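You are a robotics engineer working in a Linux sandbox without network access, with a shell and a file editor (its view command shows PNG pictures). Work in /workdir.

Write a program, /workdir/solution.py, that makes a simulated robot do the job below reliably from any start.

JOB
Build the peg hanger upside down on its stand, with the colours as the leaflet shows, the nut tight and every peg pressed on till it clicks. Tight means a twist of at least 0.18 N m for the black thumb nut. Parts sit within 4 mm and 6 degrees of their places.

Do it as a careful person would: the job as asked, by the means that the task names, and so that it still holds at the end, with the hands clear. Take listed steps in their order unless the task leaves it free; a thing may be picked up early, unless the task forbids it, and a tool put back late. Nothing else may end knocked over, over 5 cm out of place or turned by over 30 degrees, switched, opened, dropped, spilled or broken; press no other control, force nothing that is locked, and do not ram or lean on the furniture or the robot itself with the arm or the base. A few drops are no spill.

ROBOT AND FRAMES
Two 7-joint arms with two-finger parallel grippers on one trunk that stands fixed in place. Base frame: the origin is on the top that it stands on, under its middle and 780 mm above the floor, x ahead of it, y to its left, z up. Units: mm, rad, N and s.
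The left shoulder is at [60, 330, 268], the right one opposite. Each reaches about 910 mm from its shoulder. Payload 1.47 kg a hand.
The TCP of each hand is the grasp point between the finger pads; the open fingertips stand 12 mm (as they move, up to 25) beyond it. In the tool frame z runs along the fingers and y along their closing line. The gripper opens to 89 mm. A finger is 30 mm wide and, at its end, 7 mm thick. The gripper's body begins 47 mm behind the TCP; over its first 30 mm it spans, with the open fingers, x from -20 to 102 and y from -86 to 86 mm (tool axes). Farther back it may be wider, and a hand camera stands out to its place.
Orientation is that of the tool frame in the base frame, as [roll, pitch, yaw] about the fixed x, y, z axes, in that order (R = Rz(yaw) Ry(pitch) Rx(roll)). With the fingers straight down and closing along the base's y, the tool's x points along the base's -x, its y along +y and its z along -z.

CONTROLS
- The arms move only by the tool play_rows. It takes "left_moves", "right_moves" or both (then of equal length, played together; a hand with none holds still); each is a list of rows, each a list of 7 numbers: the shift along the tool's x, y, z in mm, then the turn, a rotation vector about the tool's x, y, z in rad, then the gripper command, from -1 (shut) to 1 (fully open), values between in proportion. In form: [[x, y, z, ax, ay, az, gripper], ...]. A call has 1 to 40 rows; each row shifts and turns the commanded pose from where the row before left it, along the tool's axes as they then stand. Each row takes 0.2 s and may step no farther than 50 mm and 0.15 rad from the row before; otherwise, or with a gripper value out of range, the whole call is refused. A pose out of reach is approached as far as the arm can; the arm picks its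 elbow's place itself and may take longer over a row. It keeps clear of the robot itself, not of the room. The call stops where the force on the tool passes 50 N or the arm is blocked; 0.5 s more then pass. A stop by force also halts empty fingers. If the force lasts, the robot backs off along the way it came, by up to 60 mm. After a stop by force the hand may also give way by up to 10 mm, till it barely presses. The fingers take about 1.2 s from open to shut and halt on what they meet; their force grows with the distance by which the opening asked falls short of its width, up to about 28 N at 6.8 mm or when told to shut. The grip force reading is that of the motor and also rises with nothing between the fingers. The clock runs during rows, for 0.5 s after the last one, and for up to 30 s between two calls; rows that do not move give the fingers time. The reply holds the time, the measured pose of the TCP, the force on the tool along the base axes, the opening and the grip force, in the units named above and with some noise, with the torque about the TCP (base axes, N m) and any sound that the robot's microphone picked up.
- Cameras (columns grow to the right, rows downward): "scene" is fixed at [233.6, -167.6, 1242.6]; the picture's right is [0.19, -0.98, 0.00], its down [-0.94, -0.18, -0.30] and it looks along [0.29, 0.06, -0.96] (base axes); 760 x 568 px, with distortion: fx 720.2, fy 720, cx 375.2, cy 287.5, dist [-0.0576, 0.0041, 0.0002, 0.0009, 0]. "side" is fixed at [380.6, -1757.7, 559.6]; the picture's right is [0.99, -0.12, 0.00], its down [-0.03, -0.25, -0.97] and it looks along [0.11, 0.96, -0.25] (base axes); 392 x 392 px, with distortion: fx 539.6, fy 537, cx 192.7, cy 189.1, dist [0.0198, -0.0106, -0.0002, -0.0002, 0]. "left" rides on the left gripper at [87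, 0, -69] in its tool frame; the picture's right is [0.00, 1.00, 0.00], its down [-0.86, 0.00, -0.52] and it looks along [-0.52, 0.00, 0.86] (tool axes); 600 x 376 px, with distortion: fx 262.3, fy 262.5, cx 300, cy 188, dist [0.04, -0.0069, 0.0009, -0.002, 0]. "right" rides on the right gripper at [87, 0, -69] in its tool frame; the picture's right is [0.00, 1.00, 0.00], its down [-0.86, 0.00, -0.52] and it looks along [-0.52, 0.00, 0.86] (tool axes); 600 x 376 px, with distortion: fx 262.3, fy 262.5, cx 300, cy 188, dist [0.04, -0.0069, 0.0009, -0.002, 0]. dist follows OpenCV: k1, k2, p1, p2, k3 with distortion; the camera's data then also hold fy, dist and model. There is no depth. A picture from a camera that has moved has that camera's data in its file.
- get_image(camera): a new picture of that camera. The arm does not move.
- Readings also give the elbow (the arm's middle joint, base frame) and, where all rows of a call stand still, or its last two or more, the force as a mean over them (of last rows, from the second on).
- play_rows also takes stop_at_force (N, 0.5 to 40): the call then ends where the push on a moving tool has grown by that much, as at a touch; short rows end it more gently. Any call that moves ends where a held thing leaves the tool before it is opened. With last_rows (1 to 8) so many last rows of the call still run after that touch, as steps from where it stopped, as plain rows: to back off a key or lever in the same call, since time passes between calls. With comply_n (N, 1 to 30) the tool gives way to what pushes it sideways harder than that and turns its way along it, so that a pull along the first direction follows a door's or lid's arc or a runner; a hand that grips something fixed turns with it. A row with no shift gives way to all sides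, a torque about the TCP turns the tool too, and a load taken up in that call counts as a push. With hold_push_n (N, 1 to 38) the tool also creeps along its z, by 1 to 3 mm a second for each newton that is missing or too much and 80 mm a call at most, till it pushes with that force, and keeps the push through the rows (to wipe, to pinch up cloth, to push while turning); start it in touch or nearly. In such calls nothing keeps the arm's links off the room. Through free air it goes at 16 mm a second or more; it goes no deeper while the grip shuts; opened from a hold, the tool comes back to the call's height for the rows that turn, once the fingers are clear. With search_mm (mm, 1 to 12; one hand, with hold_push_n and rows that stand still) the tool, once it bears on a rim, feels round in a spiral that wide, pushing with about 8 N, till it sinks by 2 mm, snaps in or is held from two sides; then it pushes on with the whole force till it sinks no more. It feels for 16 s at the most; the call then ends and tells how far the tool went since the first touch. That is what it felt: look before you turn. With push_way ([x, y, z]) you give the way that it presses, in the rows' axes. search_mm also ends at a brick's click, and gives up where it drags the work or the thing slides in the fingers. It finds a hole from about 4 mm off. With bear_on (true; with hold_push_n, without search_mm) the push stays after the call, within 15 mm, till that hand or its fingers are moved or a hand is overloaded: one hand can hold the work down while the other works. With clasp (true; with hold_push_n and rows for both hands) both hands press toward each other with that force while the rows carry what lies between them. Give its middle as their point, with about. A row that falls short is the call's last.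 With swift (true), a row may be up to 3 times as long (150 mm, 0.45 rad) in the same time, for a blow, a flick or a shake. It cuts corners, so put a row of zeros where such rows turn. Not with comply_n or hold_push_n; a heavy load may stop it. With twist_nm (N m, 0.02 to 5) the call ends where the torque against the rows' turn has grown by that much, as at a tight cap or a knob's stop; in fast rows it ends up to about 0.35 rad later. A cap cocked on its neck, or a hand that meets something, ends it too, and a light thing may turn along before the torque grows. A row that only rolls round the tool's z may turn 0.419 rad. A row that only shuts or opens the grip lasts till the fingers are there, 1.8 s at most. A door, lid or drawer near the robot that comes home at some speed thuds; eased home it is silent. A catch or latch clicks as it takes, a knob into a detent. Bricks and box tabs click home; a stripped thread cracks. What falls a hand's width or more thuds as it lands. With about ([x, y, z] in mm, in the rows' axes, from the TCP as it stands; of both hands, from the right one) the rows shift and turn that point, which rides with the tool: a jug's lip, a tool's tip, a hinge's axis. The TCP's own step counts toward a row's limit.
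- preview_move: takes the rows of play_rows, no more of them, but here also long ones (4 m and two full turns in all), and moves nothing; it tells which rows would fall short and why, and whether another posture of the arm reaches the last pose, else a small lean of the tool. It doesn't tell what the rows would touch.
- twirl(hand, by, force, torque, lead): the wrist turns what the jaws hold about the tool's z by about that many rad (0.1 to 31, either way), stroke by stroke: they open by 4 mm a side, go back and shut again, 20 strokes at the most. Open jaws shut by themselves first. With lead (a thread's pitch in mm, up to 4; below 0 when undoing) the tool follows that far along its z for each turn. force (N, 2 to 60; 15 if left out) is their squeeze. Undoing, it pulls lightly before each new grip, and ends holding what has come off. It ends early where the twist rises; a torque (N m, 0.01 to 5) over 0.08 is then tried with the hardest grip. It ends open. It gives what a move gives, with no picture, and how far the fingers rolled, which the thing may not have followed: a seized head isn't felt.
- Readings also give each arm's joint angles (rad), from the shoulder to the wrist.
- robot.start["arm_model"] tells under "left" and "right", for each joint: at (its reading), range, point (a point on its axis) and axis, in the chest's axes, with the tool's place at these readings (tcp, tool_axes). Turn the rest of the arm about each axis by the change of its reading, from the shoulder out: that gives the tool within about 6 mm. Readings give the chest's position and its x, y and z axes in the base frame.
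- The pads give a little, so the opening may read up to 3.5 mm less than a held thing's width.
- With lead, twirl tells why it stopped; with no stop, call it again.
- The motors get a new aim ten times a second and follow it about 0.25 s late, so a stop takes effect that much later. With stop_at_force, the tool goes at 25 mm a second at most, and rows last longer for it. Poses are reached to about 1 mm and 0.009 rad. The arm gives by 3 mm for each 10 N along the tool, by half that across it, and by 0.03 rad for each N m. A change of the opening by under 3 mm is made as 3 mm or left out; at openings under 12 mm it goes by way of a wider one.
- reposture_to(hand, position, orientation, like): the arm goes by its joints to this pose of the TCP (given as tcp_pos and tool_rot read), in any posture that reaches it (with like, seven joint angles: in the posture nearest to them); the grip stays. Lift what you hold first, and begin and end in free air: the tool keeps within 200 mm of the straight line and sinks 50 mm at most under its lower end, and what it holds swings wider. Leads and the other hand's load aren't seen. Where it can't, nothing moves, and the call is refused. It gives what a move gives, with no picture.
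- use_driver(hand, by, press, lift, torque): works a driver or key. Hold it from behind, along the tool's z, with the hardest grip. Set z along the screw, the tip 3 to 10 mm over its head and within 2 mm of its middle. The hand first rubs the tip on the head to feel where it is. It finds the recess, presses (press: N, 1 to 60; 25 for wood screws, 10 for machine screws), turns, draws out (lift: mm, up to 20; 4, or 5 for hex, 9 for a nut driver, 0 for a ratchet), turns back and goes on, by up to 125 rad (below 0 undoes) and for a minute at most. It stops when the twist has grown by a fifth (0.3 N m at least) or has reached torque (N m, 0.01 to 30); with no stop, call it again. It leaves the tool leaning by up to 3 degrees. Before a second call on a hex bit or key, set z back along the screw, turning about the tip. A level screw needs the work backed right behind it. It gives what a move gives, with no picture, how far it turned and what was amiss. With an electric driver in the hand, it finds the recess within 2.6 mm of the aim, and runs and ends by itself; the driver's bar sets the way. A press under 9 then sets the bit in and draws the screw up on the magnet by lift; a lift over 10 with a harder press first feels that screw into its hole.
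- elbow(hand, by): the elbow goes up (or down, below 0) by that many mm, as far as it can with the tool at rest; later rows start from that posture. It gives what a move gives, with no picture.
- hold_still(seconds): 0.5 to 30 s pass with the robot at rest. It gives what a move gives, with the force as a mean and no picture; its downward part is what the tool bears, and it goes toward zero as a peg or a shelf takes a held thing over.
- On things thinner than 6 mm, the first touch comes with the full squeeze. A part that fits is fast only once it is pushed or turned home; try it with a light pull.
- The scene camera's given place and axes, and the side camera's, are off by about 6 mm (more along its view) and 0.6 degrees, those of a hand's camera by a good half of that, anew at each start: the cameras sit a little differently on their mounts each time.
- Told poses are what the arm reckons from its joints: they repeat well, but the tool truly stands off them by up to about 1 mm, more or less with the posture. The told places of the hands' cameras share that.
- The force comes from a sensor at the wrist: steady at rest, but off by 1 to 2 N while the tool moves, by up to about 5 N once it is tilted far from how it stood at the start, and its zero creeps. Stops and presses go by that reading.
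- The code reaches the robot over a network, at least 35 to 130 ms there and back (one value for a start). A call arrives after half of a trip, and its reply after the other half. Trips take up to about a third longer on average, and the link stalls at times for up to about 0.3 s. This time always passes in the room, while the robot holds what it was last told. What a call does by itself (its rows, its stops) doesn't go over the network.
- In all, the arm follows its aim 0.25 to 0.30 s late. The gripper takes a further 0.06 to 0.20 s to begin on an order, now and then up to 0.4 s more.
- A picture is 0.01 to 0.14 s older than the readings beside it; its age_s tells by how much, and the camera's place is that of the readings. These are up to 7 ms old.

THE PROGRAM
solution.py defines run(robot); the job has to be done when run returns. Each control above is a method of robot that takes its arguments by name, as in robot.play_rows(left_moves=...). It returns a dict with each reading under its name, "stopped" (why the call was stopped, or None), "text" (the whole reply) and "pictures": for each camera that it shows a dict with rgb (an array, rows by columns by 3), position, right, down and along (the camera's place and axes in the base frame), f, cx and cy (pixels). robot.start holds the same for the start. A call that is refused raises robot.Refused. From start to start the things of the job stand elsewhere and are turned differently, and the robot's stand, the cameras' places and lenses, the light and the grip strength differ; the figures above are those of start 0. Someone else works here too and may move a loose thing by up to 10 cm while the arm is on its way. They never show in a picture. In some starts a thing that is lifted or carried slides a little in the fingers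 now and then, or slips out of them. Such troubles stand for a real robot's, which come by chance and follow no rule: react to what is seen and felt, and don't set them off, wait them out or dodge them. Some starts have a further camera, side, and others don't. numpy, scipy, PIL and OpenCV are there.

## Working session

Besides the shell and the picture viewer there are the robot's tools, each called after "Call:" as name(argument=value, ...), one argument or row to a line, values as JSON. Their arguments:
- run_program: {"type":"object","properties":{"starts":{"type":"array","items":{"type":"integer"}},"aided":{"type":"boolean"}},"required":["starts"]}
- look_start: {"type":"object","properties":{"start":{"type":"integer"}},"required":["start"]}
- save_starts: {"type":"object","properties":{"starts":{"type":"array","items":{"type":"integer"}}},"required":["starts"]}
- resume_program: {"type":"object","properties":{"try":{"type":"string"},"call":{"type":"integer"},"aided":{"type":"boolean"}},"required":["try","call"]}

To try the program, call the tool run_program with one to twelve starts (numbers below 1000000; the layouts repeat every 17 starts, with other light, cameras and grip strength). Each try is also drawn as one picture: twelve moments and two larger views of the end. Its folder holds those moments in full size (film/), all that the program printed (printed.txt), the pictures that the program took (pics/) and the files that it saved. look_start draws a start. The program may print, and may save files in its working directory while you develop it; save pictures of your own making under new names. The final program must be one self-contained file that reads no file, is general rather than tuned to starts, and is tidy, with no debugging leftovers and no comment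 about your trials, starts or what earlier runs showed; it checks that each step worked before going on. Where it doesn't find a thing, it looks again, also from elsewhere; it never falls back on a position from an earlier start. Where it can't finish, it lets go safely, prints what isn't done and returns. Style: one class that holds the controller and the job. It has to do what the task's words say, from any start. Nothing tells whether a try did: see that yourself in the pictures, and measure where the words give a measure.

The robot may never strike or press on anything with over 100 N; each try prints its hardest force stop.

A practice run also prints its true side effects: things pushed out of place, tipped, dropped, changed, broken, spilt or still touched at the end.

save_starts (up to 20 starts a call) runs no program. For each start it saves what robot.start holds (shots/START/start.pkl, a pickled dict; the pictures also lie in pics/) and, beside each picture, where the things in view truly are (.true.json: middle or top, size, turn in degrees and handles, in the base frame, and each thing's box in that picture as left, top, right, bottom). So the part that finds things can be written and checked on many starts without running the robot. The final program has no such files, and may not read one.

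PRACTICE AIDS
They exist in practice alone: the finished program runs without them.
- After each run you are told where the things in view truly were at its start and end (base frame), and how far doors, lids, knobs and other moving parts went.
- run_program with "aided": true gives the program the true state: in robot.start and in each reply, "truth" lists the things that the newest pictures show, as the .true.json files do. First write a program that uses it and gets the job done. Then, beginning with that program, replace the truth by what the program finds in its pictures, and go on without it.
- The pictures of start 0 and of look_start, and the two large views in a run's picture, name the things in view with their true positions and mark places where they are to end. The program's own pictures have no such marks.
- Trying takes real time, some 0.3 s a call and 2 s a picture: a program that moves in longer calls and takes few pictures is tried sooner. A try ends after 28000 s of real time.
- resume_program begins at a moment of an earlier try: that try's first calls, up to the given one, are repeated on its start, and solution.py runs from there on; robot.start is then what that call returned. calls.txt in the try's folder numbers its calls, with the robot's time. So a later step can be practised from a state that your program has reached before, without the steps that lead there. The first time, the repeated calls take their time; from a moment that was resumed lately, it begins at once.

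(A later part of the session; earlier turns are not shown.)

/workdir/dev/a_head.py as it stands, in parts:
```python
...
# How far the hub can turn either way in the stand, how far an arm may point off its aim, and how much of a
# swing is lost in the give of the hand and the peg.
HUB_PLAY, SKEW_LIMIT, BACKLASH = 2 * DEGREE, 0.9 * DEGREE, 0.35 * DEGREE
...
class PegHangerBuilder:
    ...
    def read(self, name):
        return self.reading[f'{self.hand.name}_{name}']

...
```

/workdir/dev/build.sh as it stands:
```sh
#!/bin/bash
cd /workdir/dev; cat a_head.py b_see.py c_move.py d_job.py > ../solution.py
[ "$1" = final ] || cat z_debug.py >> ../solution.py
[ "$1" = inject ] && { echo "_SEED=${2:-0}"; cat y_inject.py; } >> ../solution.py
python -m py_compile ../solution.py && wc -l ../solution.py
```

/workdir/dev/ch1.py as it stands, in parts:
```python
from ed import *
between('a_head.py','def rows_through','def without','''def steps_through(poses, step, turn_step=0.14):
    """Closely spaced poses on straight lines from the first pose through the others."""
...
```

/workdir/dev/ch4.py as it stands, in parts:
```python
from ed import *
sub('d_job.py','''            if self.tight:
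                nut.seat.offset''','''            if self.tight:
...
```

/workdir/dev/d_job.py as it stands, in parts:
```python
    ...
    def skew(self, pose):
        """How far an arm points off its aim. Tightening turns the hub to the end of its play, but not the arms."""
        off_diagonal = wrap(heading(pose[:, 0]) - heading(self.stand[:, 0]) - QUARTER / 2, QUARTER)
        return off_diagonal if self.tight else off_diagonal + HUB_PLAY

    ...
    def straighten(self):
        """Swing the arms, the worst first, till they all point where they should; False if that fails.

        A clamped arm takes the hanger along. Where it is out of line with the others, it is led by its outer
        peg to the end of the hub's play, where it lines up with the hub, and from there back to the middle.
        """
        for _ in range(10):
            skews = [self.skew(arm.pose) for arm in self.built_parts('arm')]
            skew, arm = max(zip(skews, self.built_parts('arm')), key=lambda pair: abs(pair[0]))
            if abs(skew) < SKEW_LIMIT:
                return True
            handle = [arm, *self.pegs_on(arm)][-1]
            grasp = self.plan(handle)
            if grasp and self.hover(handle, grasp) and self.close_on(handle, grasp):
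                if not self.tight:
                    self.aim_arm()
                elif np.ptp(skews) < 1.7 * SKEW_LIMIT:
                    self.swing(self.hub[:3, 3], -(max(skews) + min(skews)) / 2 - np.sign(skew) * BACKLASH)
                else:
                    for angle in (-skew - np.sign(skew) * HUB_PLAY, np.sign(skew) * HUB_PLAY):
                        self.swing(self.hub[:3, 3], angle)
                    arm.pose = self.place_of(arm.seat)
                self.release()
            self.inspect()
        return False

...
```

```bash
cd /workdir/dev; python - <<'E'
s=open('d_job.py').read()
a="""        for _ in range(10):
            skews = [self.skew(arm.pose)"""
assert s.count(a)==1
s=s.replace(a,"""        for backlash in (BACKLASH, 0) * 5:
            skews = [self.skew(arm.pose)""")
a="np.sign(skew) * BACKLASH)"
assert s.count(a)==1
s=s.replace(a,"np.sign(skew) * backlash)")
open('d_job.py','w').write(s)
s=open('a_head.py').read()
a="# swing is lost in the give"
assert s.count(a)==1
s=s.replace(a,"# swing may be lost in the give")
open('a_head.py','w').write(s)
E
sed -n 316,395p a_head.py; sed -n 1,215p d_job.py
```

```text
        handles=[((x, 0, 6), Y, 14, 9, abs(x + 15) / 2) for x in (-50, -38, -26, -15, -4, 8, 20, 35, 50)]
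        + [((ARM_STUDS[0], 0, 17), line, 4.5, 3.5, 90) for line in DIAMETERS],
        blocks=[ARM_BODY] + [block((x - 2.3, x + 2.3), (-2.3, 2.3), (12, 20)) for x in ARM_STUDS],
        rough=[(ARM_BODY, 'grey')],
        fine=[(block((-67.05, 67.05), (-6.55, 6.55), (12, 12.01)), 'lit grey'), (drum(3, (12,), ARM_HOLE), 'dark')]
        + [(drum(2.2, (12, 18), x), 'dark') for x in ARM_STUDS]),
    'disc': SimpleNamespace(
        height=8, entry=STEM_HEIGHT + STUD_HEIGHT - DISC_HEIGHT, colour='green', turning=(0.2, 0.2, 0),
        looks=[((6,), (28, 28, 28), UPRIGHT), ((12,), (26, 26, 26), tipped(25, 4))],
        handles=[(4 * Z, line, 55, 9, 0) for line in DIAMETERS], blocks=drum_blocks(28, (0, 8)),
        rough=[(drum(27.8, (0, 8)), 'green')], fine=[(drum(27.8, (0, 8)), 'green'), (drum(5.2, (8,)), None)]),
    'nut': SimpleNamespace(
        height=13, entry=STEM_HEIGHT + STUD_HEIGHT - THREAD_START, colour='black', turning=(0.2, 0.2, 0),
        looks=[((8,), (14, 14, 14), UPRIGHT), ((14,), (12, 12, 12), tipped(40, 6) + tipped(90, 6))],
        handles=[(6.5 * Z, line, 28, 14, 0) for line in DIAMETERS], blocks=drum_blocks(14, (0, 13)),
        rough=[(drum(14, (0, 13)), 'black')], fine=[(drum(14, (0, 13)), 'black'), (drum(4.2, (13,)), 'dark')]),
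    **{colour: SimpleNamespace(
        height=60, entry=STUD_HEIGHT, colour=colour, turning=(0.2, 0.2, 0.3),
        looks=[((12, 30, 48), (7, 7, 7), UPRIGHT), ((8,), (30, 7, 4), tipped(90, 1))],
        handles=[(46 * Z, Y, 12, 46, 0), (42 * Z, X, 14, 42, 60), (30 * Z, Z, 60, 9, 90), (8 * Z, Y, 12, 6, 150),
                 (8 * Z, X, 14, 6, 150)],
        blocks=[block((-7.5, 7.5), (-6.5, 6.5), (0, 60))],
        rough=[(PEG_SHAPE, colour)], fine=[(PEG_SHAPE, colour)]) for colour in PEG_COLOURS},
}
ARM_ON_ITS_SIDE = SimpleNamespace(**{
    **vars(PARTS['arm']), 'handles': [((x, 0, 6), Z, 12, -2.5, abs(x) / 2) for x in (-52, -38, -26, 17, 24, 31)],
    'fine': [(ARM_BODY, 'grey')] + [(drum(2.2, (13, 19.5), x), 'grey') for x in ARM_STUDS]})


def model_of(name, pose):
    return ARM_ON_ITS_SIDE if name == 'arm' and lies(pose) else PARTS[name]


class PegHangerBuilder:
    def __init__(self, robot):
        self.robot, self.reading = robot, robot.start
        self.left, self.right = self.new_hand('left', 1), self.new_hand('right', -1)
        self.hand = self.left
        self.aim, self.opening = self.tool, self.width
        self.wood = {}
        self.stand = self.hub = self.leaflet = self.held = None
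        self.loose, self.built, self.pins, self.failed_poses, self.mirages = [], [], [], [], []
        self.needed = {'arm': len(ARM_SEATS), 'disc': 1, 'nut': 1}
        self.tight = self.straight = self.doubt = False
        self.heard = ''

    def new_hand(self, name, side):
        """What is known of a hand. Its offset makes the poses that it tells agree with the other hand's."""
        start = self.robot.start
        hand = SimpleNamespace(name=name, side=side, offset=np.eye(4), mount_error=np.eye(4),
                               shoulder=np.add(start['arm_model'][name]['point'][0], start['chest position']))
        hand.camera = inverse(self.pose_of(hand)) @ self.told_pose(start['pictures'][name])
        return hand

    def pose_of(self, hand):
        turn = Rotation.from_euler('xyz', self.reading[f'{hand.name}_tool_rot']).as_rotvec()
        return hand.offset @ frame(self.reading[f'{hand.name}_tcp_pos'], turn)

    def read(self, name):
        return self.reading[f'{self.hand.name}_{name}']

    @property
    def tool(self):
        return self.pose_of(self.hand)

    @property
    def width(self):
        return self.read('grip_width')

    @property
    def force(self):
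        return np.array(self.read('ft_force'), float)

    @property
    def clicked(self):
        return 'snap' in self.heard

    @property
    def board(self):
        return self.stand @ frame(-STAND_HEIGHT * Z)

    # Handling parts

    def find_and_confirm(self, name, views, near=None):
        """A new part that only one view shows is looked at from above too: seen endwise, it may seem to stand."""
        known = list(self.loose)
        self.find(name, views, near)
        for part in list(self.loose):
            if len(part.views) == 1 and all(apart(part.pose, other.pose) > 10 for other in known):
                view = self.view_down_on(shifted(part.pose, 50 * unit((part.pose - self.stand)[:3, 3])))
                if view:
                    self.find(name, part.views + [view], part.pose)

    def hunt(self, name, near):
        """Look for parts of that name from one spot after another, beginning near the given pose."""
        first = np.clip(carry(inverse(self.board), near[:3, 3]), min(SEARCH_SPOTS), max(SEARCH_SPOTS))
        spots, views = [self.board @ frame(spot) for spot in (first, *SEARCH_SPOTS)], []
        for hand in self.hands_for(near):
            self.use(hand)
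            for spot in sorted(spots, key=lambda spot: apart(spot, near)):
                view = self.view_down_on(spot)
                if view:
                    spots, views = without(spots, spot), views[-3:] + [view]
                    self.find_and_confirm(name, views)
                if self.missing(name) <= 0:
                    return
        views = self.views_over(self.facing(self.stand), HANGER_VIEWS)
        for rise in (STAND_HEIGHT + 4, STAND_HEIGHT + DISC_HEIGHT, STAND_HEIGHT + NUT_HEIGHT):
            self.find(name, views, self.stand, rise)

    def pegs_on(self, part):
        return [peg for peg in self.built if peg.seat.on is part]

    def built_parts(self, name):
        return [part for part in self.built if part.name == name]

    def unbuilt(self, name):
        return self.needed[name] - len(self.built_parts(name))

    def missing(self, name):
        return self.unbuilt(name) - sum(part.name == name for part in self.loose)

    def close_on(self, part, grasp):
        """Come down and shut the fingers on a part; where that fails, rise again."""
        tool = part.pose @ inverse(grasp.grip)
        if self.creep(backed(tool, HOVER - 10)) and self.creep(backed(tool, 18)) and self.creep(tool, 3):
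            self.set_opening(0)
            if abs(self.width - grasp.width) < 4:
                error = inverse(self.tool) @ tool
                part.grip, part.width = frame(error[:3, 3] * (1, 0, 1), turn_of(error) * Y) @ grasp.grip, self.width
                self.held = part
                return True
            self.set_opening(grasp.opening)
        self.failed_poses.append(tool)
        self.play([backed(tool, HOVER)], 15)
        return False

    def hover(self, part, grasp):
        tool, self.opening = part.pose @ inverse(grasp.grip), grasp.opening
        if self.travel(backed(tool, HOVER)):
            return True
        self.failed_poses.append(tool)
        return False

    def pick(self, part, seats=()):
        """Look at the part from close by, grip it and lift it; False if it has moved or the grip failed."""
        for hand in self.hands_for(part.pose):
            self.use(hand)
            grasp = self.plan(part, seats) or (seats and self.plan(part))
            if grasp:
                break
        else:
            self.slide_out(part)
            return False
        if not self.hover(part, grasp):
            return False
        view, obstacles = self.take_view(), self.obstacles(but=part)
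        seen = self.examine(part.name, part.pose, [view], obstacles)
        if seen is None:
            self.failed_poses.append(part.pose @ inverse(grasp.grip))
            self.mirages.append((part.name, part.pose))
            self.loose = without(self.loose, part)
            self.find_and_confirm(part.name, [view], part.pose)
            return False
        if propped(part.pose) or propped(seen.pose):
            seen = self.examine(part.name, part.pose, [view, *part.views[-3:]], obstacles) or seen
        moved, part.pose, part.views = self.misfit(part.name, part.pose, seen.pose), seen.pose, seen.views
        if moved > 6 or self.grasp_strain(part, grasp, obstacles) == np.inf:
            return False
        if self.close_on(part, grasp):
            if self.grip_confirmed():
                self.loose = without(self.loose, part)
                return self.lift()
            self.release()
        view = self.take_view()
        for name in self.needed:
            self.find(name, [view], part.pose)
        return False

    def grip_confirmed(self):
        """Note how the part looks in the fingers. In doubt, an arm's bar is gripped anew: it may have moved endwise."""
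        fit = self.fit_in_hand(self.take_view(), self.held.grip, 2, (8, 5, 3, 2))
        self.held.seen_grip = fit.pose
        self.doubt = self.held.name == 'arm' and self.width > 8 and fit.support < 0.72 and not self.doubt
        return not self.doubt

    def lift(self):
        """Raise the gripped part and draw back with it; False if it is lost."""
        if self.play([backed(self.aim, 0, 12)], 4):
            self.step_out(HOVER - 12)
        if self.still_holding() and (self.flipped or norm(self.wrist_of(self.aim)[:2]) < 180):
            self.ease_arm()
        if self.still_holding():
            self.unwind()
        return self.still_holding()

    def slide_out(self, part):
        """Set shut fingertips on a part that open fingers cannot get at, and draw it to where there is room."""
        self.loose = without(self.loose, part)
        for hand in self.hands_for(part.pose):
            self.use(hand)
            slide = self.plan_slide(part)
            if slide:
                self.opening = 0
                if self.travel(backed(slide.tool, HOVER, 10)) and self.creep(backed(slide.tool, 0, 10)):
                    self.creep(backed(slide.tool, 0, -10), 2, 3)
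                    self.creep(shifted(self.tool, slide.shift - Z), 5, 15)
                self.play([backed(self.tool, 0, 10)], 15)
                self.step_out(HOVER)
                return

    def fetch(self, name, seats=()):
        """Get a part of that name into the hand, first of all one that the growing hanger would shut in."""
        for _ in range(18):
            if self.missing(name) > 0:
                self.hunt(name, self.tool)
            parts = [part for part in self.loose if part.name == name]
            if not parts:
                raise RuntimeError(f'no {name} part is to be seen')
            astray = [part for part in parts if name in PEG_COLOURS and apart(part.pose, self.hub) < 195
                      or part.pose[2, 3] > self.stand[2, 3] - 20]
            if self.pick(min(astray or parts, key=self.grasp_cost), seats):
                return
        raise RuntimeError(f'the {name} part could not be picked up')

    def lower(self, place, entry):
        """Bring the held part down on a place; how high over it the part comes to bear.

        Each of the short legs before the entry makes up for the error that the last one left.
        """
        goal = place @ inverse(self.held.grip)
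        if all(self.creep(backed(goal, 0, entry + rise), step, force)
               for rise, step, force in ((14, 5, 5), (8, 3, 4), (4.5, 2, 4), (1.5, 1.5, 4))):
            self.creep(backed(goal, 0, -6), 1.0, 3)
        return self.tool[2, 3] - goal[2, 3]

    def feel_in(self):
        """Bear on the rim that the held part has met and feel round for the way in; how far it sank."""
        start = self.aim = self.tool
        self.call('play_rows', **self.moves(rows_through([start] * 4, self.opening)), hold_push_n=8, search_mm=4,
                  push_way=(-start[2, :3]).tolist())
        self.aim = self.tool
        return start[2, 3] - self.tool[2, 3]

    def release(self):
        """Let the held part go and draw back to where the camera sees it."""
        part, self.held = self.held, None
        part.pose, part.views = self.tool @ part.grip, []
        self.set_opening(part.width + 12)
        self.aim = self.tool
        self.play([backed(self.aim, 0, 20)], 5)
        self.play([backed(self.aim, HOVER - 10)], 20)
        return part

    def put_aside(self):
        """Set the held part down where there is room to grip it anew."""
        part = self.held

        def regrip_cost(seat):
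            laid = SimpleNamespace(name=part.name, pose=self.place_of(seat))
            return np.inf if lies(laid.pose) and self.grasp_cost(laid) > 110 else 0

        seat, _ = self.best_seat(part, self.spare_seats(part), self.obstacles(), regrip_cost, self.seat_reach_cost)
        if seat is None:
            raise RuntimeError(f'there is no room to set the {part.name} part down')
        if self.travel(backed(self.place_of(seat) @ inverse(part.grip), 0, HOVER)):
            self.measure_grip(self.take_view())
            self.lower(self.place_of(seat), 0)
        if self.still_holding() and part.name == 'arm' and lies(part.pose):
            self.let_fall_flat()
        elif self.held:
            self.loose.append(self.release())

    def let_fall_flat(self):
        """Draw the fingers out from under an arm that stands heeled on its edge."""
        self.held, self.aim = None, self.tool
        self.set_opening(self.width + 6)
        self.play([backed(self.aim, 20, 2)], 3)
        self.play([backed(self.aim, 20, 40)], 15)

    def insert(self, seats):
        """Bring the held part onto the seat that suits its grip best; that seat, or None."""
        part, entry = self.held, PARTS[self.held.name].entry
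        highest = SEATED + PEG_SLACK * (part.name in PEG_COLOURS)
        for nudge in NUDGES:
            seat, _ = self.best_seat(part, seats, self.obstacles(), self.seat_reach_cost)
            if seat is None:
                break
            lookout = backed(self.place_of(seat) @ inverse(part.grip), LOOKOUT, entry + 10)
            near = any(nudge) and apart(self.aim, lookout) < 110 and norm(turn_of(inverse(self.aim) @ lookout)) < 0.8
            if not (self.play([lookout], 20) if near else self.travel(lookout)):
                seats = without(seats, seat)
            elif self.still_holding():
                view = self.take_view()
                if not self.measure_grip(view):
```

```bash
cd /workdir/dev; cat c_move.py
```

```text
    # Moving

    def call(self, control, **arguments):
        self.reading = getattr(self.robot, control)(**arguments)
        self.heard += ''.join(line for line in self.reading['text'].splitlines() if line.startswith('heard'))

    def moves(self, rows):
        return {f'{self.hand.name}_moves': rows}

    def play(self, poses, step=45.0, **options):
        """Move through the poses; False if the hand was stopped or fell short, or the arm touched something."""
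        rows = rows_through([self.aim, *poses, poses[-1]], self.opening, step)
        for first in range(0, len(rows), 40):
            self.call('play_rows', **self.moves(rows[first:first + 40]), **options)
            hindered = self.reading['stopped'] or 'leant on' in self.reading['text']
            if hindered or 'out of reach' in self.reading['text']:
                break
        miss = apart(self.tool, poses[-1]) + 100 * norm(turn_of(inverse(self.tool) @ poses[-1]))
        arrived = miss < 6 and not hindered
        self.aim = poses[-1] if arrived else self.tool
        return arrived

    def creep(self, goal, step=5.0, force=6.0):
        """Go slowly from where the hand truly is to the goal; False if it touches something on the way."""
        self.aim = self.tool
        return self.play([goal], step, stop_at_force=force)

    def set_opening(self, opening):
        self.opening = min(opening, FULL_OPENING)
        self.call('play_rows', **self.moves(rows_through([self.aim, self.aim], self.opening)))

    def wrist_of(self, tool):
        """The wrist's place, counted from the shoulder."""
        along = tool[:3, 2]
        behind = tool[:3, 3] - WRIST_BEHIND * along - self.hand.shoulder
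        return behind - WRIST_ASIDE * unit(behind - (behind @ along) * along)

    def forearm_at(self, tool):
        """The forearm's frame with the elbow up: it lies in the wrist, with its z along the housing."""
        wrist = self.wrist_of(tool)
        span = norm(wrist)
        corner = np.arccos(np.clip((span ** 2 + LOWER_ARM ** 2 - UPPER_ARM ** 2) / (2 * span * LOWER_ARM), -1, 1))
        slope = corner + FOREARM_KINK - np.arcsin(wrist[2] / span)
        return frame(self.hand.shoulder + wrist, heading(wrist) * Z) @ frame(turn=(slope - QUARTER) * Y)

    def limbs_at(self, tool, fingers):
        return np.concatenate([carry(tool, HAND + fingers), carry(self.forearm_at(tool), FOREARM)])

    def bearing(self, tool):
        return heading(tool[:3, 3] - self.hand.shoulder)

    def wrist_turn(self, tool):
        """Roughly the angle of the last joint, counted as on the right arm."""
        return wrap(self.bearing(tool) - yaw_and_lean(tool)[0])

    def bend_of(self, tool):
        """How far the wrist is from being stretched straight or bent over backward."""
        backward, aside, _ = tool[:3, 2] @ self.forearm_at(tool)[:3, :3]
        return 0.9 * abs(aside) - backward

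    def raised(self, tool, height):
        """The tool at that height at least, leaning inward as far as the wrist needs and outward as the reach does."""
        place, axis = frame((*tool[:2, 3], max(height, tool[2, 3]))), -spin(self.bearing(tool))[:3, 1]

        def leaning(degrees):
            return place @ frame(turn=degrees * DEGREE * axis) @ frame(-tool[:3, 3]) @ tool

        lean = 0
        while lean > -50 and self.bend_of(leaning(lean)) < 0.45:
            lean -= 2
        while lean < 44 and norm(self.wrist_of(leaning(lean))) > ARM_SPAN - 12:
            lean += 2
        return leaning(lean)

    def room_at(self, tool, obstacles):
        """The distance of the hand, with what it holds, from the obstacles."""
        load = list(carry(self.held.grip, PARTS[self.held.name].blocks)) if self.held else []
        opening = self.width if self.held else max(self.width, self.opening)
        return gap(self.limbs_at(tool, finger_blocks(opening) + load), obstacles)

    def arc_to(self, goal):
        """Poses from here round the shoulder to the goal that turn the wrist the way its range allows."""
        def polar(tool):
            _, lean = yaw_and_lean(tool)
            radius = norm((tool[:3, 3] - self.hand.shoulder)[:2])
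            return np.array([self.bearing(tool), radius, tool[2, 3], self.wrist_turn(tool), *lean])

        first, last = polar(self.aim), polar(goal)
        joint = -self.hand.side * self.read('joint angles')[6]
        first[3] = joint + wrap(first[3] - joint)
        change = last - first
        count = int(max(apart(self.aim, goal) / 38, norm([change[0] - change[3], *change[4:]]) / 0.13)) + 2
        foot = self.hand.shoulder * (1, 1, 0)
        return [frame(foot, bearing * Z) @ frame((radius, 0, height)) @ pointing_down(-turn, lean)
                for bearing, radius, height, turn, *lean in np.linspace(first, last, count)]

    def step_out(self, back=0):
        """Draw back so far along the fingers or upward; where the way up would be blocked, go sideways instead."""
        obstacles = self.obstacles()
        room = self.room_at(self.aim, obstacles)

        def tightness(step):
            way = steps_through([self.aim, step.tool, self.raised(step.tool, 220)], 12)
            lacking = (min(room + apart(pose, self.aim) / 20, 5) - self.room_at(pose, obstacles) for pose in way)
            return 5 * max(0, *lacking) + 10 * max(0, norm(self.wrist_of(step.tool)) - ARM_SPAN)

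        steps = [SimpleNamespace(cost=0, tool=backed(self.aim, back)),
                 SimpleNamespace(cost=1, tool=backed(self.aim, 0, back))]
        steps += [SimpleNamespace(cost=10 + length / 10, tool=shifted(self.aim, carry(spin(way), (length, 0, rise))))
                  for way in np.arange(12) * QUARTER / 3 for length in (20, 45, 80) for rise in (0, 30)]
        step, _ = cheapest(steps, tightness)
        if apart(step.tool, self.aim) > 1:
            self.play([step.tool], 15)

    def cross(self, goal):
        """Go up and across, at the lowest clear height, to over the goal."""
        self.step_out()
        obstacles, arc = self.obstacles(), self.arc_to(goal)

        def tightness(route):
            route.poses = [self.raised(pose, route.height) for pose in arc]
            return sum(max(22 - self.room_at(pose, obstacles), 0) for pose in route.poses)

        route, _ = cheapest([SimpleNamespace(cost=height / 100, height=height) for height in CROSSING_HEIGHTS],
                            tightness)
        arrived = self.play(route.poses[:1] + route.poses)
        self.raise_elbow()
        return arrived and not self.flipped

    def raise_elbow(self):
        """Turns of the tool make the elbow drift aside, toward the wall and the work."""
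        aside = carry(inverse(self.forearm_at(self.tool)), self.read('elbow'))[1]
        if abs(aside) > 80:
            self.call('elbow', hand=self.hand.name, by=200)

    @property
    def flipped(self):
        """Whether the wrist is bent over backward, which puts the forearm where it is not expected."""
        return self.read('joint angles')[5] < -0.3

    def motion_by(self, angles):
        """How the hand is moved from its start by those joint angles."""
        model, motion = self.robot.start['arm_model'][self.hand.name], np.eye(4)
        for point, axis, turn in zip(np.add(model['point'], self.reading['chest position']), model['axis'],
                                     angles - model['at']):
            motion = motion @ frame(point, turn * np.array(axis)) @ frame(-point)
        return motion

    def turn_joints(self, goals):
        """Take some joints, given by their index, to those angles."""
        first = np.array(self.read('joint angles'))
        last = [goals.get(index, angle) for index, angle in enumerate(first)]
        at_start = inverse(self.motion_by(first)) @ self.tool
        self.play([self.motion_by(angles) @ at_start for angles in np.linspace(first, last, 16)])

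    def ease_arm(self):
        """Hold the tool upright at an easy distance from the shoulder, with the wrist the right way round."""
        if self.flipped:
            self.step_out()
            self.play([backed(self.aim, 0, max(380 - self.aim[2, 3], 0))])
            ahead = self.read('joint angles')[0] + self.hand.side * self.bearing(self.aim)
            for goals in ({0: ahead, 5: -0.4}, {4: 0, 6: 0}, {5: 1.0}):
                self.turn_joints(goals)
        way = (self.aim[:3, 3] - self.hand.shoulder) * (1, 1, 0)
        place = self.aim[:3, 3] + unit(way) * np.clip(norm(way), 380, 600) - way
        self.cross(shifted(pointing_down(yaw_and_lean(self.aim)[0]), place))

    def travel(self, goal):
        """Go up, across and down to the goal; False if that fails or the load is lost."""
        loaded = bool(self.held)
        for attempt in range(3):
            if attempt or self.flipped:
                self.ease_arm()
            if self.cross(goal) and (np.allclose(self.aim, goal, atol=0.01) or self.creep(goal, 30, 10)):
                return True
            if loaded and not self.still_holding():
                break
        return False

    def reach_cost(self, *poses):
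        """Ask the robot whether it gets through the poses, coming from above; infinite if not."""
        arc = [self.raised(pose, 185) for pose in self.arc_to(poses[0])]
        rows = rows_through([self.aim, *arc[:-1:4], arc[-1], *poses], self.opening, 1000, 1.0)
        return np.inf if 'fall short' in self.robot.preview_move(**self.moves(rows))['text'] else 0

    def still_holding(self):
        if self.held and abs(self.width - self.held.width) > min(4, self.held.width / 2):
            print(f'The {self.held.name} part slipped out of the fingers.')
            self.held = None
        return bool(self.held)

    @property
    def rest(self):
        """Where the working hand waits, high up and clear of the work."""
        place = frame(self.hand.shoulder + REST[self.hand.name])
        return place @ pointing_down(self.bearing(place))

    def park(self):
        self.opening = FULL_OPENING
        if not self.travel(self.rest):
            raise RuntimeError(f'the {self.hand.name} hand does not get out of the way')

    def unwind(self):
        """Close to the shoulder the first joint can swing half round, which leaves it no way toward the middle."""
        if self.hand.side * self.read('joint angles')[0] < -2 and self.cross(self.rest):
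            first, _, third, *others = self.read('joint angles')
            with contextlib.suppress(self.robot.Refused):
                self.call('reposture_to', hand=self.hand.name, position=self.read('tcp_pos'),
                          orientation=self.read('tool_rot'), like=[first + third, 0, 0, *others])
            self.aim = self.tool

    def use(self, hand):
        if hand is not self.hand:
            self.park()
            self.hand = hand
            self.aim, self.opening = self.tool, self.width
        if self.flipped:
            self.ease_arm()
        self.unwind()

    def hands_for(self, pose):
        """Both hands, the nearer one first; the working hand keeps its turn where that matters little."""
        return sorted((self.left, self.right),
                      key=lambda hand: norm(pose[:3, 3] - hand.shoulder) - 80 * (hand is self.hand))

    def facing(self, pose):
        """The frame on the board under a pose, with its x pointing away from the shoulder."""
        return frame((*pose[:2, 3], self.board[2, 3]), self.bearing(pose) * Z)

    def viewpoint(self, ground, x, y, height, yaw, pitch):
        """The tool with the camera at that place over the ground, or higher where there is no room."""
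        tool = pointing_down(yaw * DEGREE, pitch * DEGREE * Y)
        tool = ground @ shifted(tool, (x, y, height) - carry(tool, self.hand.camera[:3, 3]))
        while gap(self.limbs_at(tool, finger_blocks(FULL_OPENING)), self.obstacles()) < 15:
            tool = shifted(tool, 15 * Z)
        return tool

    def view_from(self, tool):
        self.opening = FULL_OPENING
        self.travel(tool)
        return self.take_view()

    def views_over(self, ground, places):
        return [self.view_from(self.viewpoint(ground, *place)) for place in places]

    def view_down_on(self, spot):
        """A view from straight over a spot; None if the hand does not get there."""
        options = [SimpleNamespace(cost=index, tool=self.viewpoint(self.facing(spot), 0, 0, SEARCH_HEIGHT, *attitude))
                   for index, attitude in enumerate(SEARCH_ATTITUDES)]
        best, _ = cheapest(options, lambda option: self.strain(option.tool, [], self.obstacles()),
                           lambda option: self.reach_cost(option.tool))
        return best and self.view_from(best.tool)

    # Planning

    def obstacles(self, but=None):
        if self.stand is None:
            return []
        return self.fixed_blocks(but) + self.blocks_of(without(self.loose, but)) + self.pins

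    def strain(self, tool, fingers, obstacles):
        """How awkward a pose is for the room, the reach and the wrist; infinite where it cannot be taken."""
        span, turn = norm(self.wrist_of(tool)), abs(self.wrist_turn(tool))
        folded = min(span, norm(self.wrist_of(backed(tool, HOVER))))
        if span > ARM_SPAN - 5 or folded < 135 or turn > 2.9 or tool[2, 2] > -STEEP:
            return np.inf
        limbs = self.limbs_at(tool, fingers)
        if gap(limbs, carry(self.board, GROUND)) < 0.7:
            return np.inf
        way_in = [carry(backed(tool, HOVER, rise), HAND + fingers) for rise in (0, 50)]
        room = gap(np.concatenate([limbs, *way_in]), obstacles)
        failures = sum(apart(tool, failed) + 80 * norm(turn_of(inverse(tool) @ failed)) < 25
                       for failed in self.failed_poses if apart(tool, failed) < 25)
        return np.inf if room < 0.5 else 25 * failures + 60 * ramp(room, 3, 0.5) + 30 * (
            ramp(room, 14, 2) + ramp(span, ARM_SPAN - 45, ARM_SPAN) + ramp(folded, 230, 135) + ramp(turn, 2.2, 2.9)
            + ramp(-tool[2, 2], 0.7, STEEP) + 2 * ramp(-tool[:3, 2] @ self.forearm_at(tool)[:3, 2], 0.9, 0.99))

    def grasps(self, part):
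        """The ways to grip a part, with the lowest corner of the pads just over its underside."""
        model, axes = model_of(part.name, part.pose), part.pose[:3, :3]
        upright = np.argmax(abs(axes[2]))
        down = -axes[:, upright] * np.sign(axes[2, upright])
        for (point, line, width, room, cost), side, pitch in itertools.product(model.handles, (1, -1), PITCHES):
            middle, across = carry(part.pose, point), side * axes @ line
            along = unit(across[2] * across - Z)
            attitude = np.eye(4)
            attitude[:3, :3] = np.transpose([np.cross(across, along), across, along]) @ frame(turn=pitch * Y)[:3, :3]
            slant, _, steepness = down @ attitude[:3, :3]
            if abs(across[2]) > 0.45 or steepness < 0.5:
                continue
            depth = min(((carry(part.pose, model.blocks[0]) - middle) @ down).max() - 2, room)
            cost += 30 * abs(slant) + 20 * abs(across[2]) + 8 * (pitch < 0)
            cannot_stand_it_up = attitude[:3, 2] @ axes[:, 2] > -STEEP
            cost += 120 * cannot_stand_it_up
            if part.name == 'arm':
                cost += 15 * (attitude[:3, 0] @ axes[:, 0] > 0)
            for play, lift, offset, extra in FINGER_SETTINGS:
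                aside = np.clip(39 * slant * (depth < 20) + offset, -13, 13)
                beyond = min((depth - lift - 15 * abs(slant) + aside * slant) / steepness, 11)
                if beyond > -3:
                    tool = shifted(attitude, middle - carry(attitude, (aside, 0, fingertip(width) - beyond)))
                    yield SimpleNamespace(cost=cost + extra, grip=inverse(tool) @ part.pose, width=width,
                                          opening=width + play)

    def grasp_strain(self, part, grasp, obstacles):
        fingers = finger_blocks(grasp.opening, fingertip(grasp.width))
        return self.strain(part.pose @ inverse(grasp.grip), fingers, obstacles)

    def grasp_cost(self, part, more_obstacles=()):
        """The cost of the best grasp by the hand whose turn it would be."""
        obstacles = self.obstacles(but=part) + list(more_obstacles)
        working, self.hand = self.hand, self.hands_for(part.pose)[0]
        _, cost = cheapest(list(self.grasps(part)), lambda grasp: self.grasp_strain(part, grasp, obstacles))
        self.hand = working
        return cost

    def place_of(self, seat):
        return (seat.on.pose if seat.on else self.hub) @ seat.offset

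    def tool_on(self, seat, grasp):
        return shifted(self.place_of(seat), 1.5 * Z) @ inverse(grasp.grip)

    def best_seat(self, grasp, seats, obstacles, *extras):
        """The seat that suits this grip best, and its cost."""
        fingers = finger_blocks(grasp.width + 12, fingertip(grasp.width))
        return cheapest(seats, lambda seat: self.strain(self.tool_on(seat, grasp), fingers, obstacles), *extras)

    def seat_reach_cost(self, seat):
        tool = self.tool_on(seat, self.held)
        return self.reach_cost(backed(tool, LOOKOUT, PARTS[self.held.name].entry + 10), tool)

    def plan(self, part, seats=()):
        """The best grasp that the arm can reach and that, if seats are given, fits one of them."""
        obstacles = self.obstacles(but=part)

        def reach_cost(grasp):
            tool = part.pose @ inverse(grasp.grip)
            return self.reach_cost(backed(tool, HOVER), tool)

        return cheapest(list(self.grasps(part)), lambda grasp: self.grasp_strain(part, grasp, obstacles),
                        lambda grasp: self.best_seat(grasp, seats, obstacles)[1] if seats else 0, reach_cost)[0]

    def plan_slide(self, part):
        """The best way to draw a part along the board with shut fingertips; None if there is none."""
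        obstacles, blocks, fingers = self.obstacles(), np.array(self.blocks_of([part])), finger_blocks(0)
        centre, axes, half = (values[0] for values in solids(blocks))
        top = carry(part.pose, PARTS[part.name].rough[0][0])[:, 2].max()
        touches, options = [], []
        for end, yaw, pitch in itertools.product((0, 1, -1), np.arange(12) * QUARTER / 3, (0, 25, -25, 40, 55)):
            point = centre + end * (half.max() - 6) * axes[half.argmax()]
            tool = pointing_down(yaw, pitch * DEGREE * Y)
            tool = shifted(tool, (*point[:2], top) - carry(tool, (-15 * np.sign(pitch), 0, fingertip(0))))
            if top < self.stand[2, 3] and self.strain(tool, fingers, obstacles) < np.inf:
                touches.append((tool, 25 * abs(end)))
        for way, length in itertools.product(np.arange(16) * QUARTER / 4, (30, 50, 90, 130) if touches else ()):
            shift = length * spin(way)[:3, 0]
            room = gap(np.concatenate([blocks + share * shift for share in np.linspace(12 / length, 1, 12)]), obstacles)
            if room > 1 and self.on_board(frame(centre + 1.4 * shift)):
                moved = SimpleNamespace(name=part.name, pose=shifted(part.pose, shift))
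                cost = self.grasp_cost(moved) + length / 5 + 40 * ramp(room, 10, 1)
                options += [SimpleNamespace(cost=cost + extra, shift=shift, tool=tool) for tool, extra in touches]

        def strain(slide):
            return max(self.strain(shifted(slide.tool, share * slide.shift), fingers, obstacles)
                       for share in (0, 0.3, 0.6, 1))

        return cheapest(options, strain, lambda slide: self.reach_cost(
            backed(slide.tool, HOVER, 10), slide.tool, shifted(slide.tool, slide.shift)))[0]

    def spare_seats(self, part):
        """Places on the board, the best of them with room round them and clear of the hanger.

        A part that lay is stood up, or else laid down again; an arm is heeled over, with room for the lower finger.
        """
        corners, obstacles, seats = PARTS[part.name].blocks, self.obstacles(), []
        attitudes, lift = [np.eye(4)], 0
        if lies(part.pose) and part.name == 'arm':
            attitudes, lift = [frame(turn=HEEL * np.sign(part.pose[2, 1]) * X)], 4.5
        elif lies(part.pose):
            attitudes.append(part.pose)
        turns = np.radians(range(0, 360, 30 if part.name == 'arm' else 45))
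        for x, y, turn, attitude in itertools.product(range(-320, 321, 32), range(-150, 61, 30), turns, attitudes):
            place = self.rested(part.name, self.board @ spin(turn) @ attitude, carry(self.board, (x, y, 0)))
            outline = carry(inverse(self.board) @ place, corners[0])[:, :2]
            if abs(outline[:, 0]).max() < BOARD_X[1] - 15 and outline[:, 1].min() > BOARD_Y[0] + 15:
                room = gap(carry(place, corners), obstacles)
                cost = 100 - 2 * room + 150 * ramp(room, 13, 4) + apart(place, self.tool) / 20 + 300 * lies(place)
                cost += 600 * ramp(norm(outline, axis=1).min(), 175, 110)
                if room > 4:
                    on = SimpleNamespace(pose=shifted(place, lift * Z))
                    seats.append(SimpleNamespace(cost=cost, on=on, offset=np.eye(4)))
        return seats
```

```bash
cd /workdir/dev; ./build.sh final; awk 'length>120{print FILENAME": "FNR}' ../solution.py; python -m pyflakes ../solution.py 2>&1 | head; python - <<'E'
import re,ast
s=open('/workdir/solution.py').read()
t=ast.parse(s)
names=[]
for n in ast.walk(t):
    if isinstance(n,(ast.FunctionDef,)): names.append(n.name)
for n in t.body:
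    if isinstance(n,ast.Assign):
        for x in ast.walk(n.targets[0]):
            if isinstance(x,ast.Name): names.append(x.id)
print([n for n in set(names) if len(re.findall(r'\b'+n+r'\b',s))<2])
print([l for l in s.splitlines() if 'open(' in l or 'truth' in l or 'print(' in l or 'imwrite' in l])
E
cp ../solution.py solution_v12_final.py; for f in a_head b_see c_move d_job; do cp $f.py ${f}_v12.py; done
```

```text
1752 ../solution.py
python3.13: No module named pyflakes
['__init__']
["            print(f'The {self.held.name} part slipped out of the fingers.')", "                print(f'Stopped: {trouble}.')", '        print(f\'Not done: {", ".join(self.not_done())}.\' if self.not_done() else \'The peg hanger is built.\')']
```

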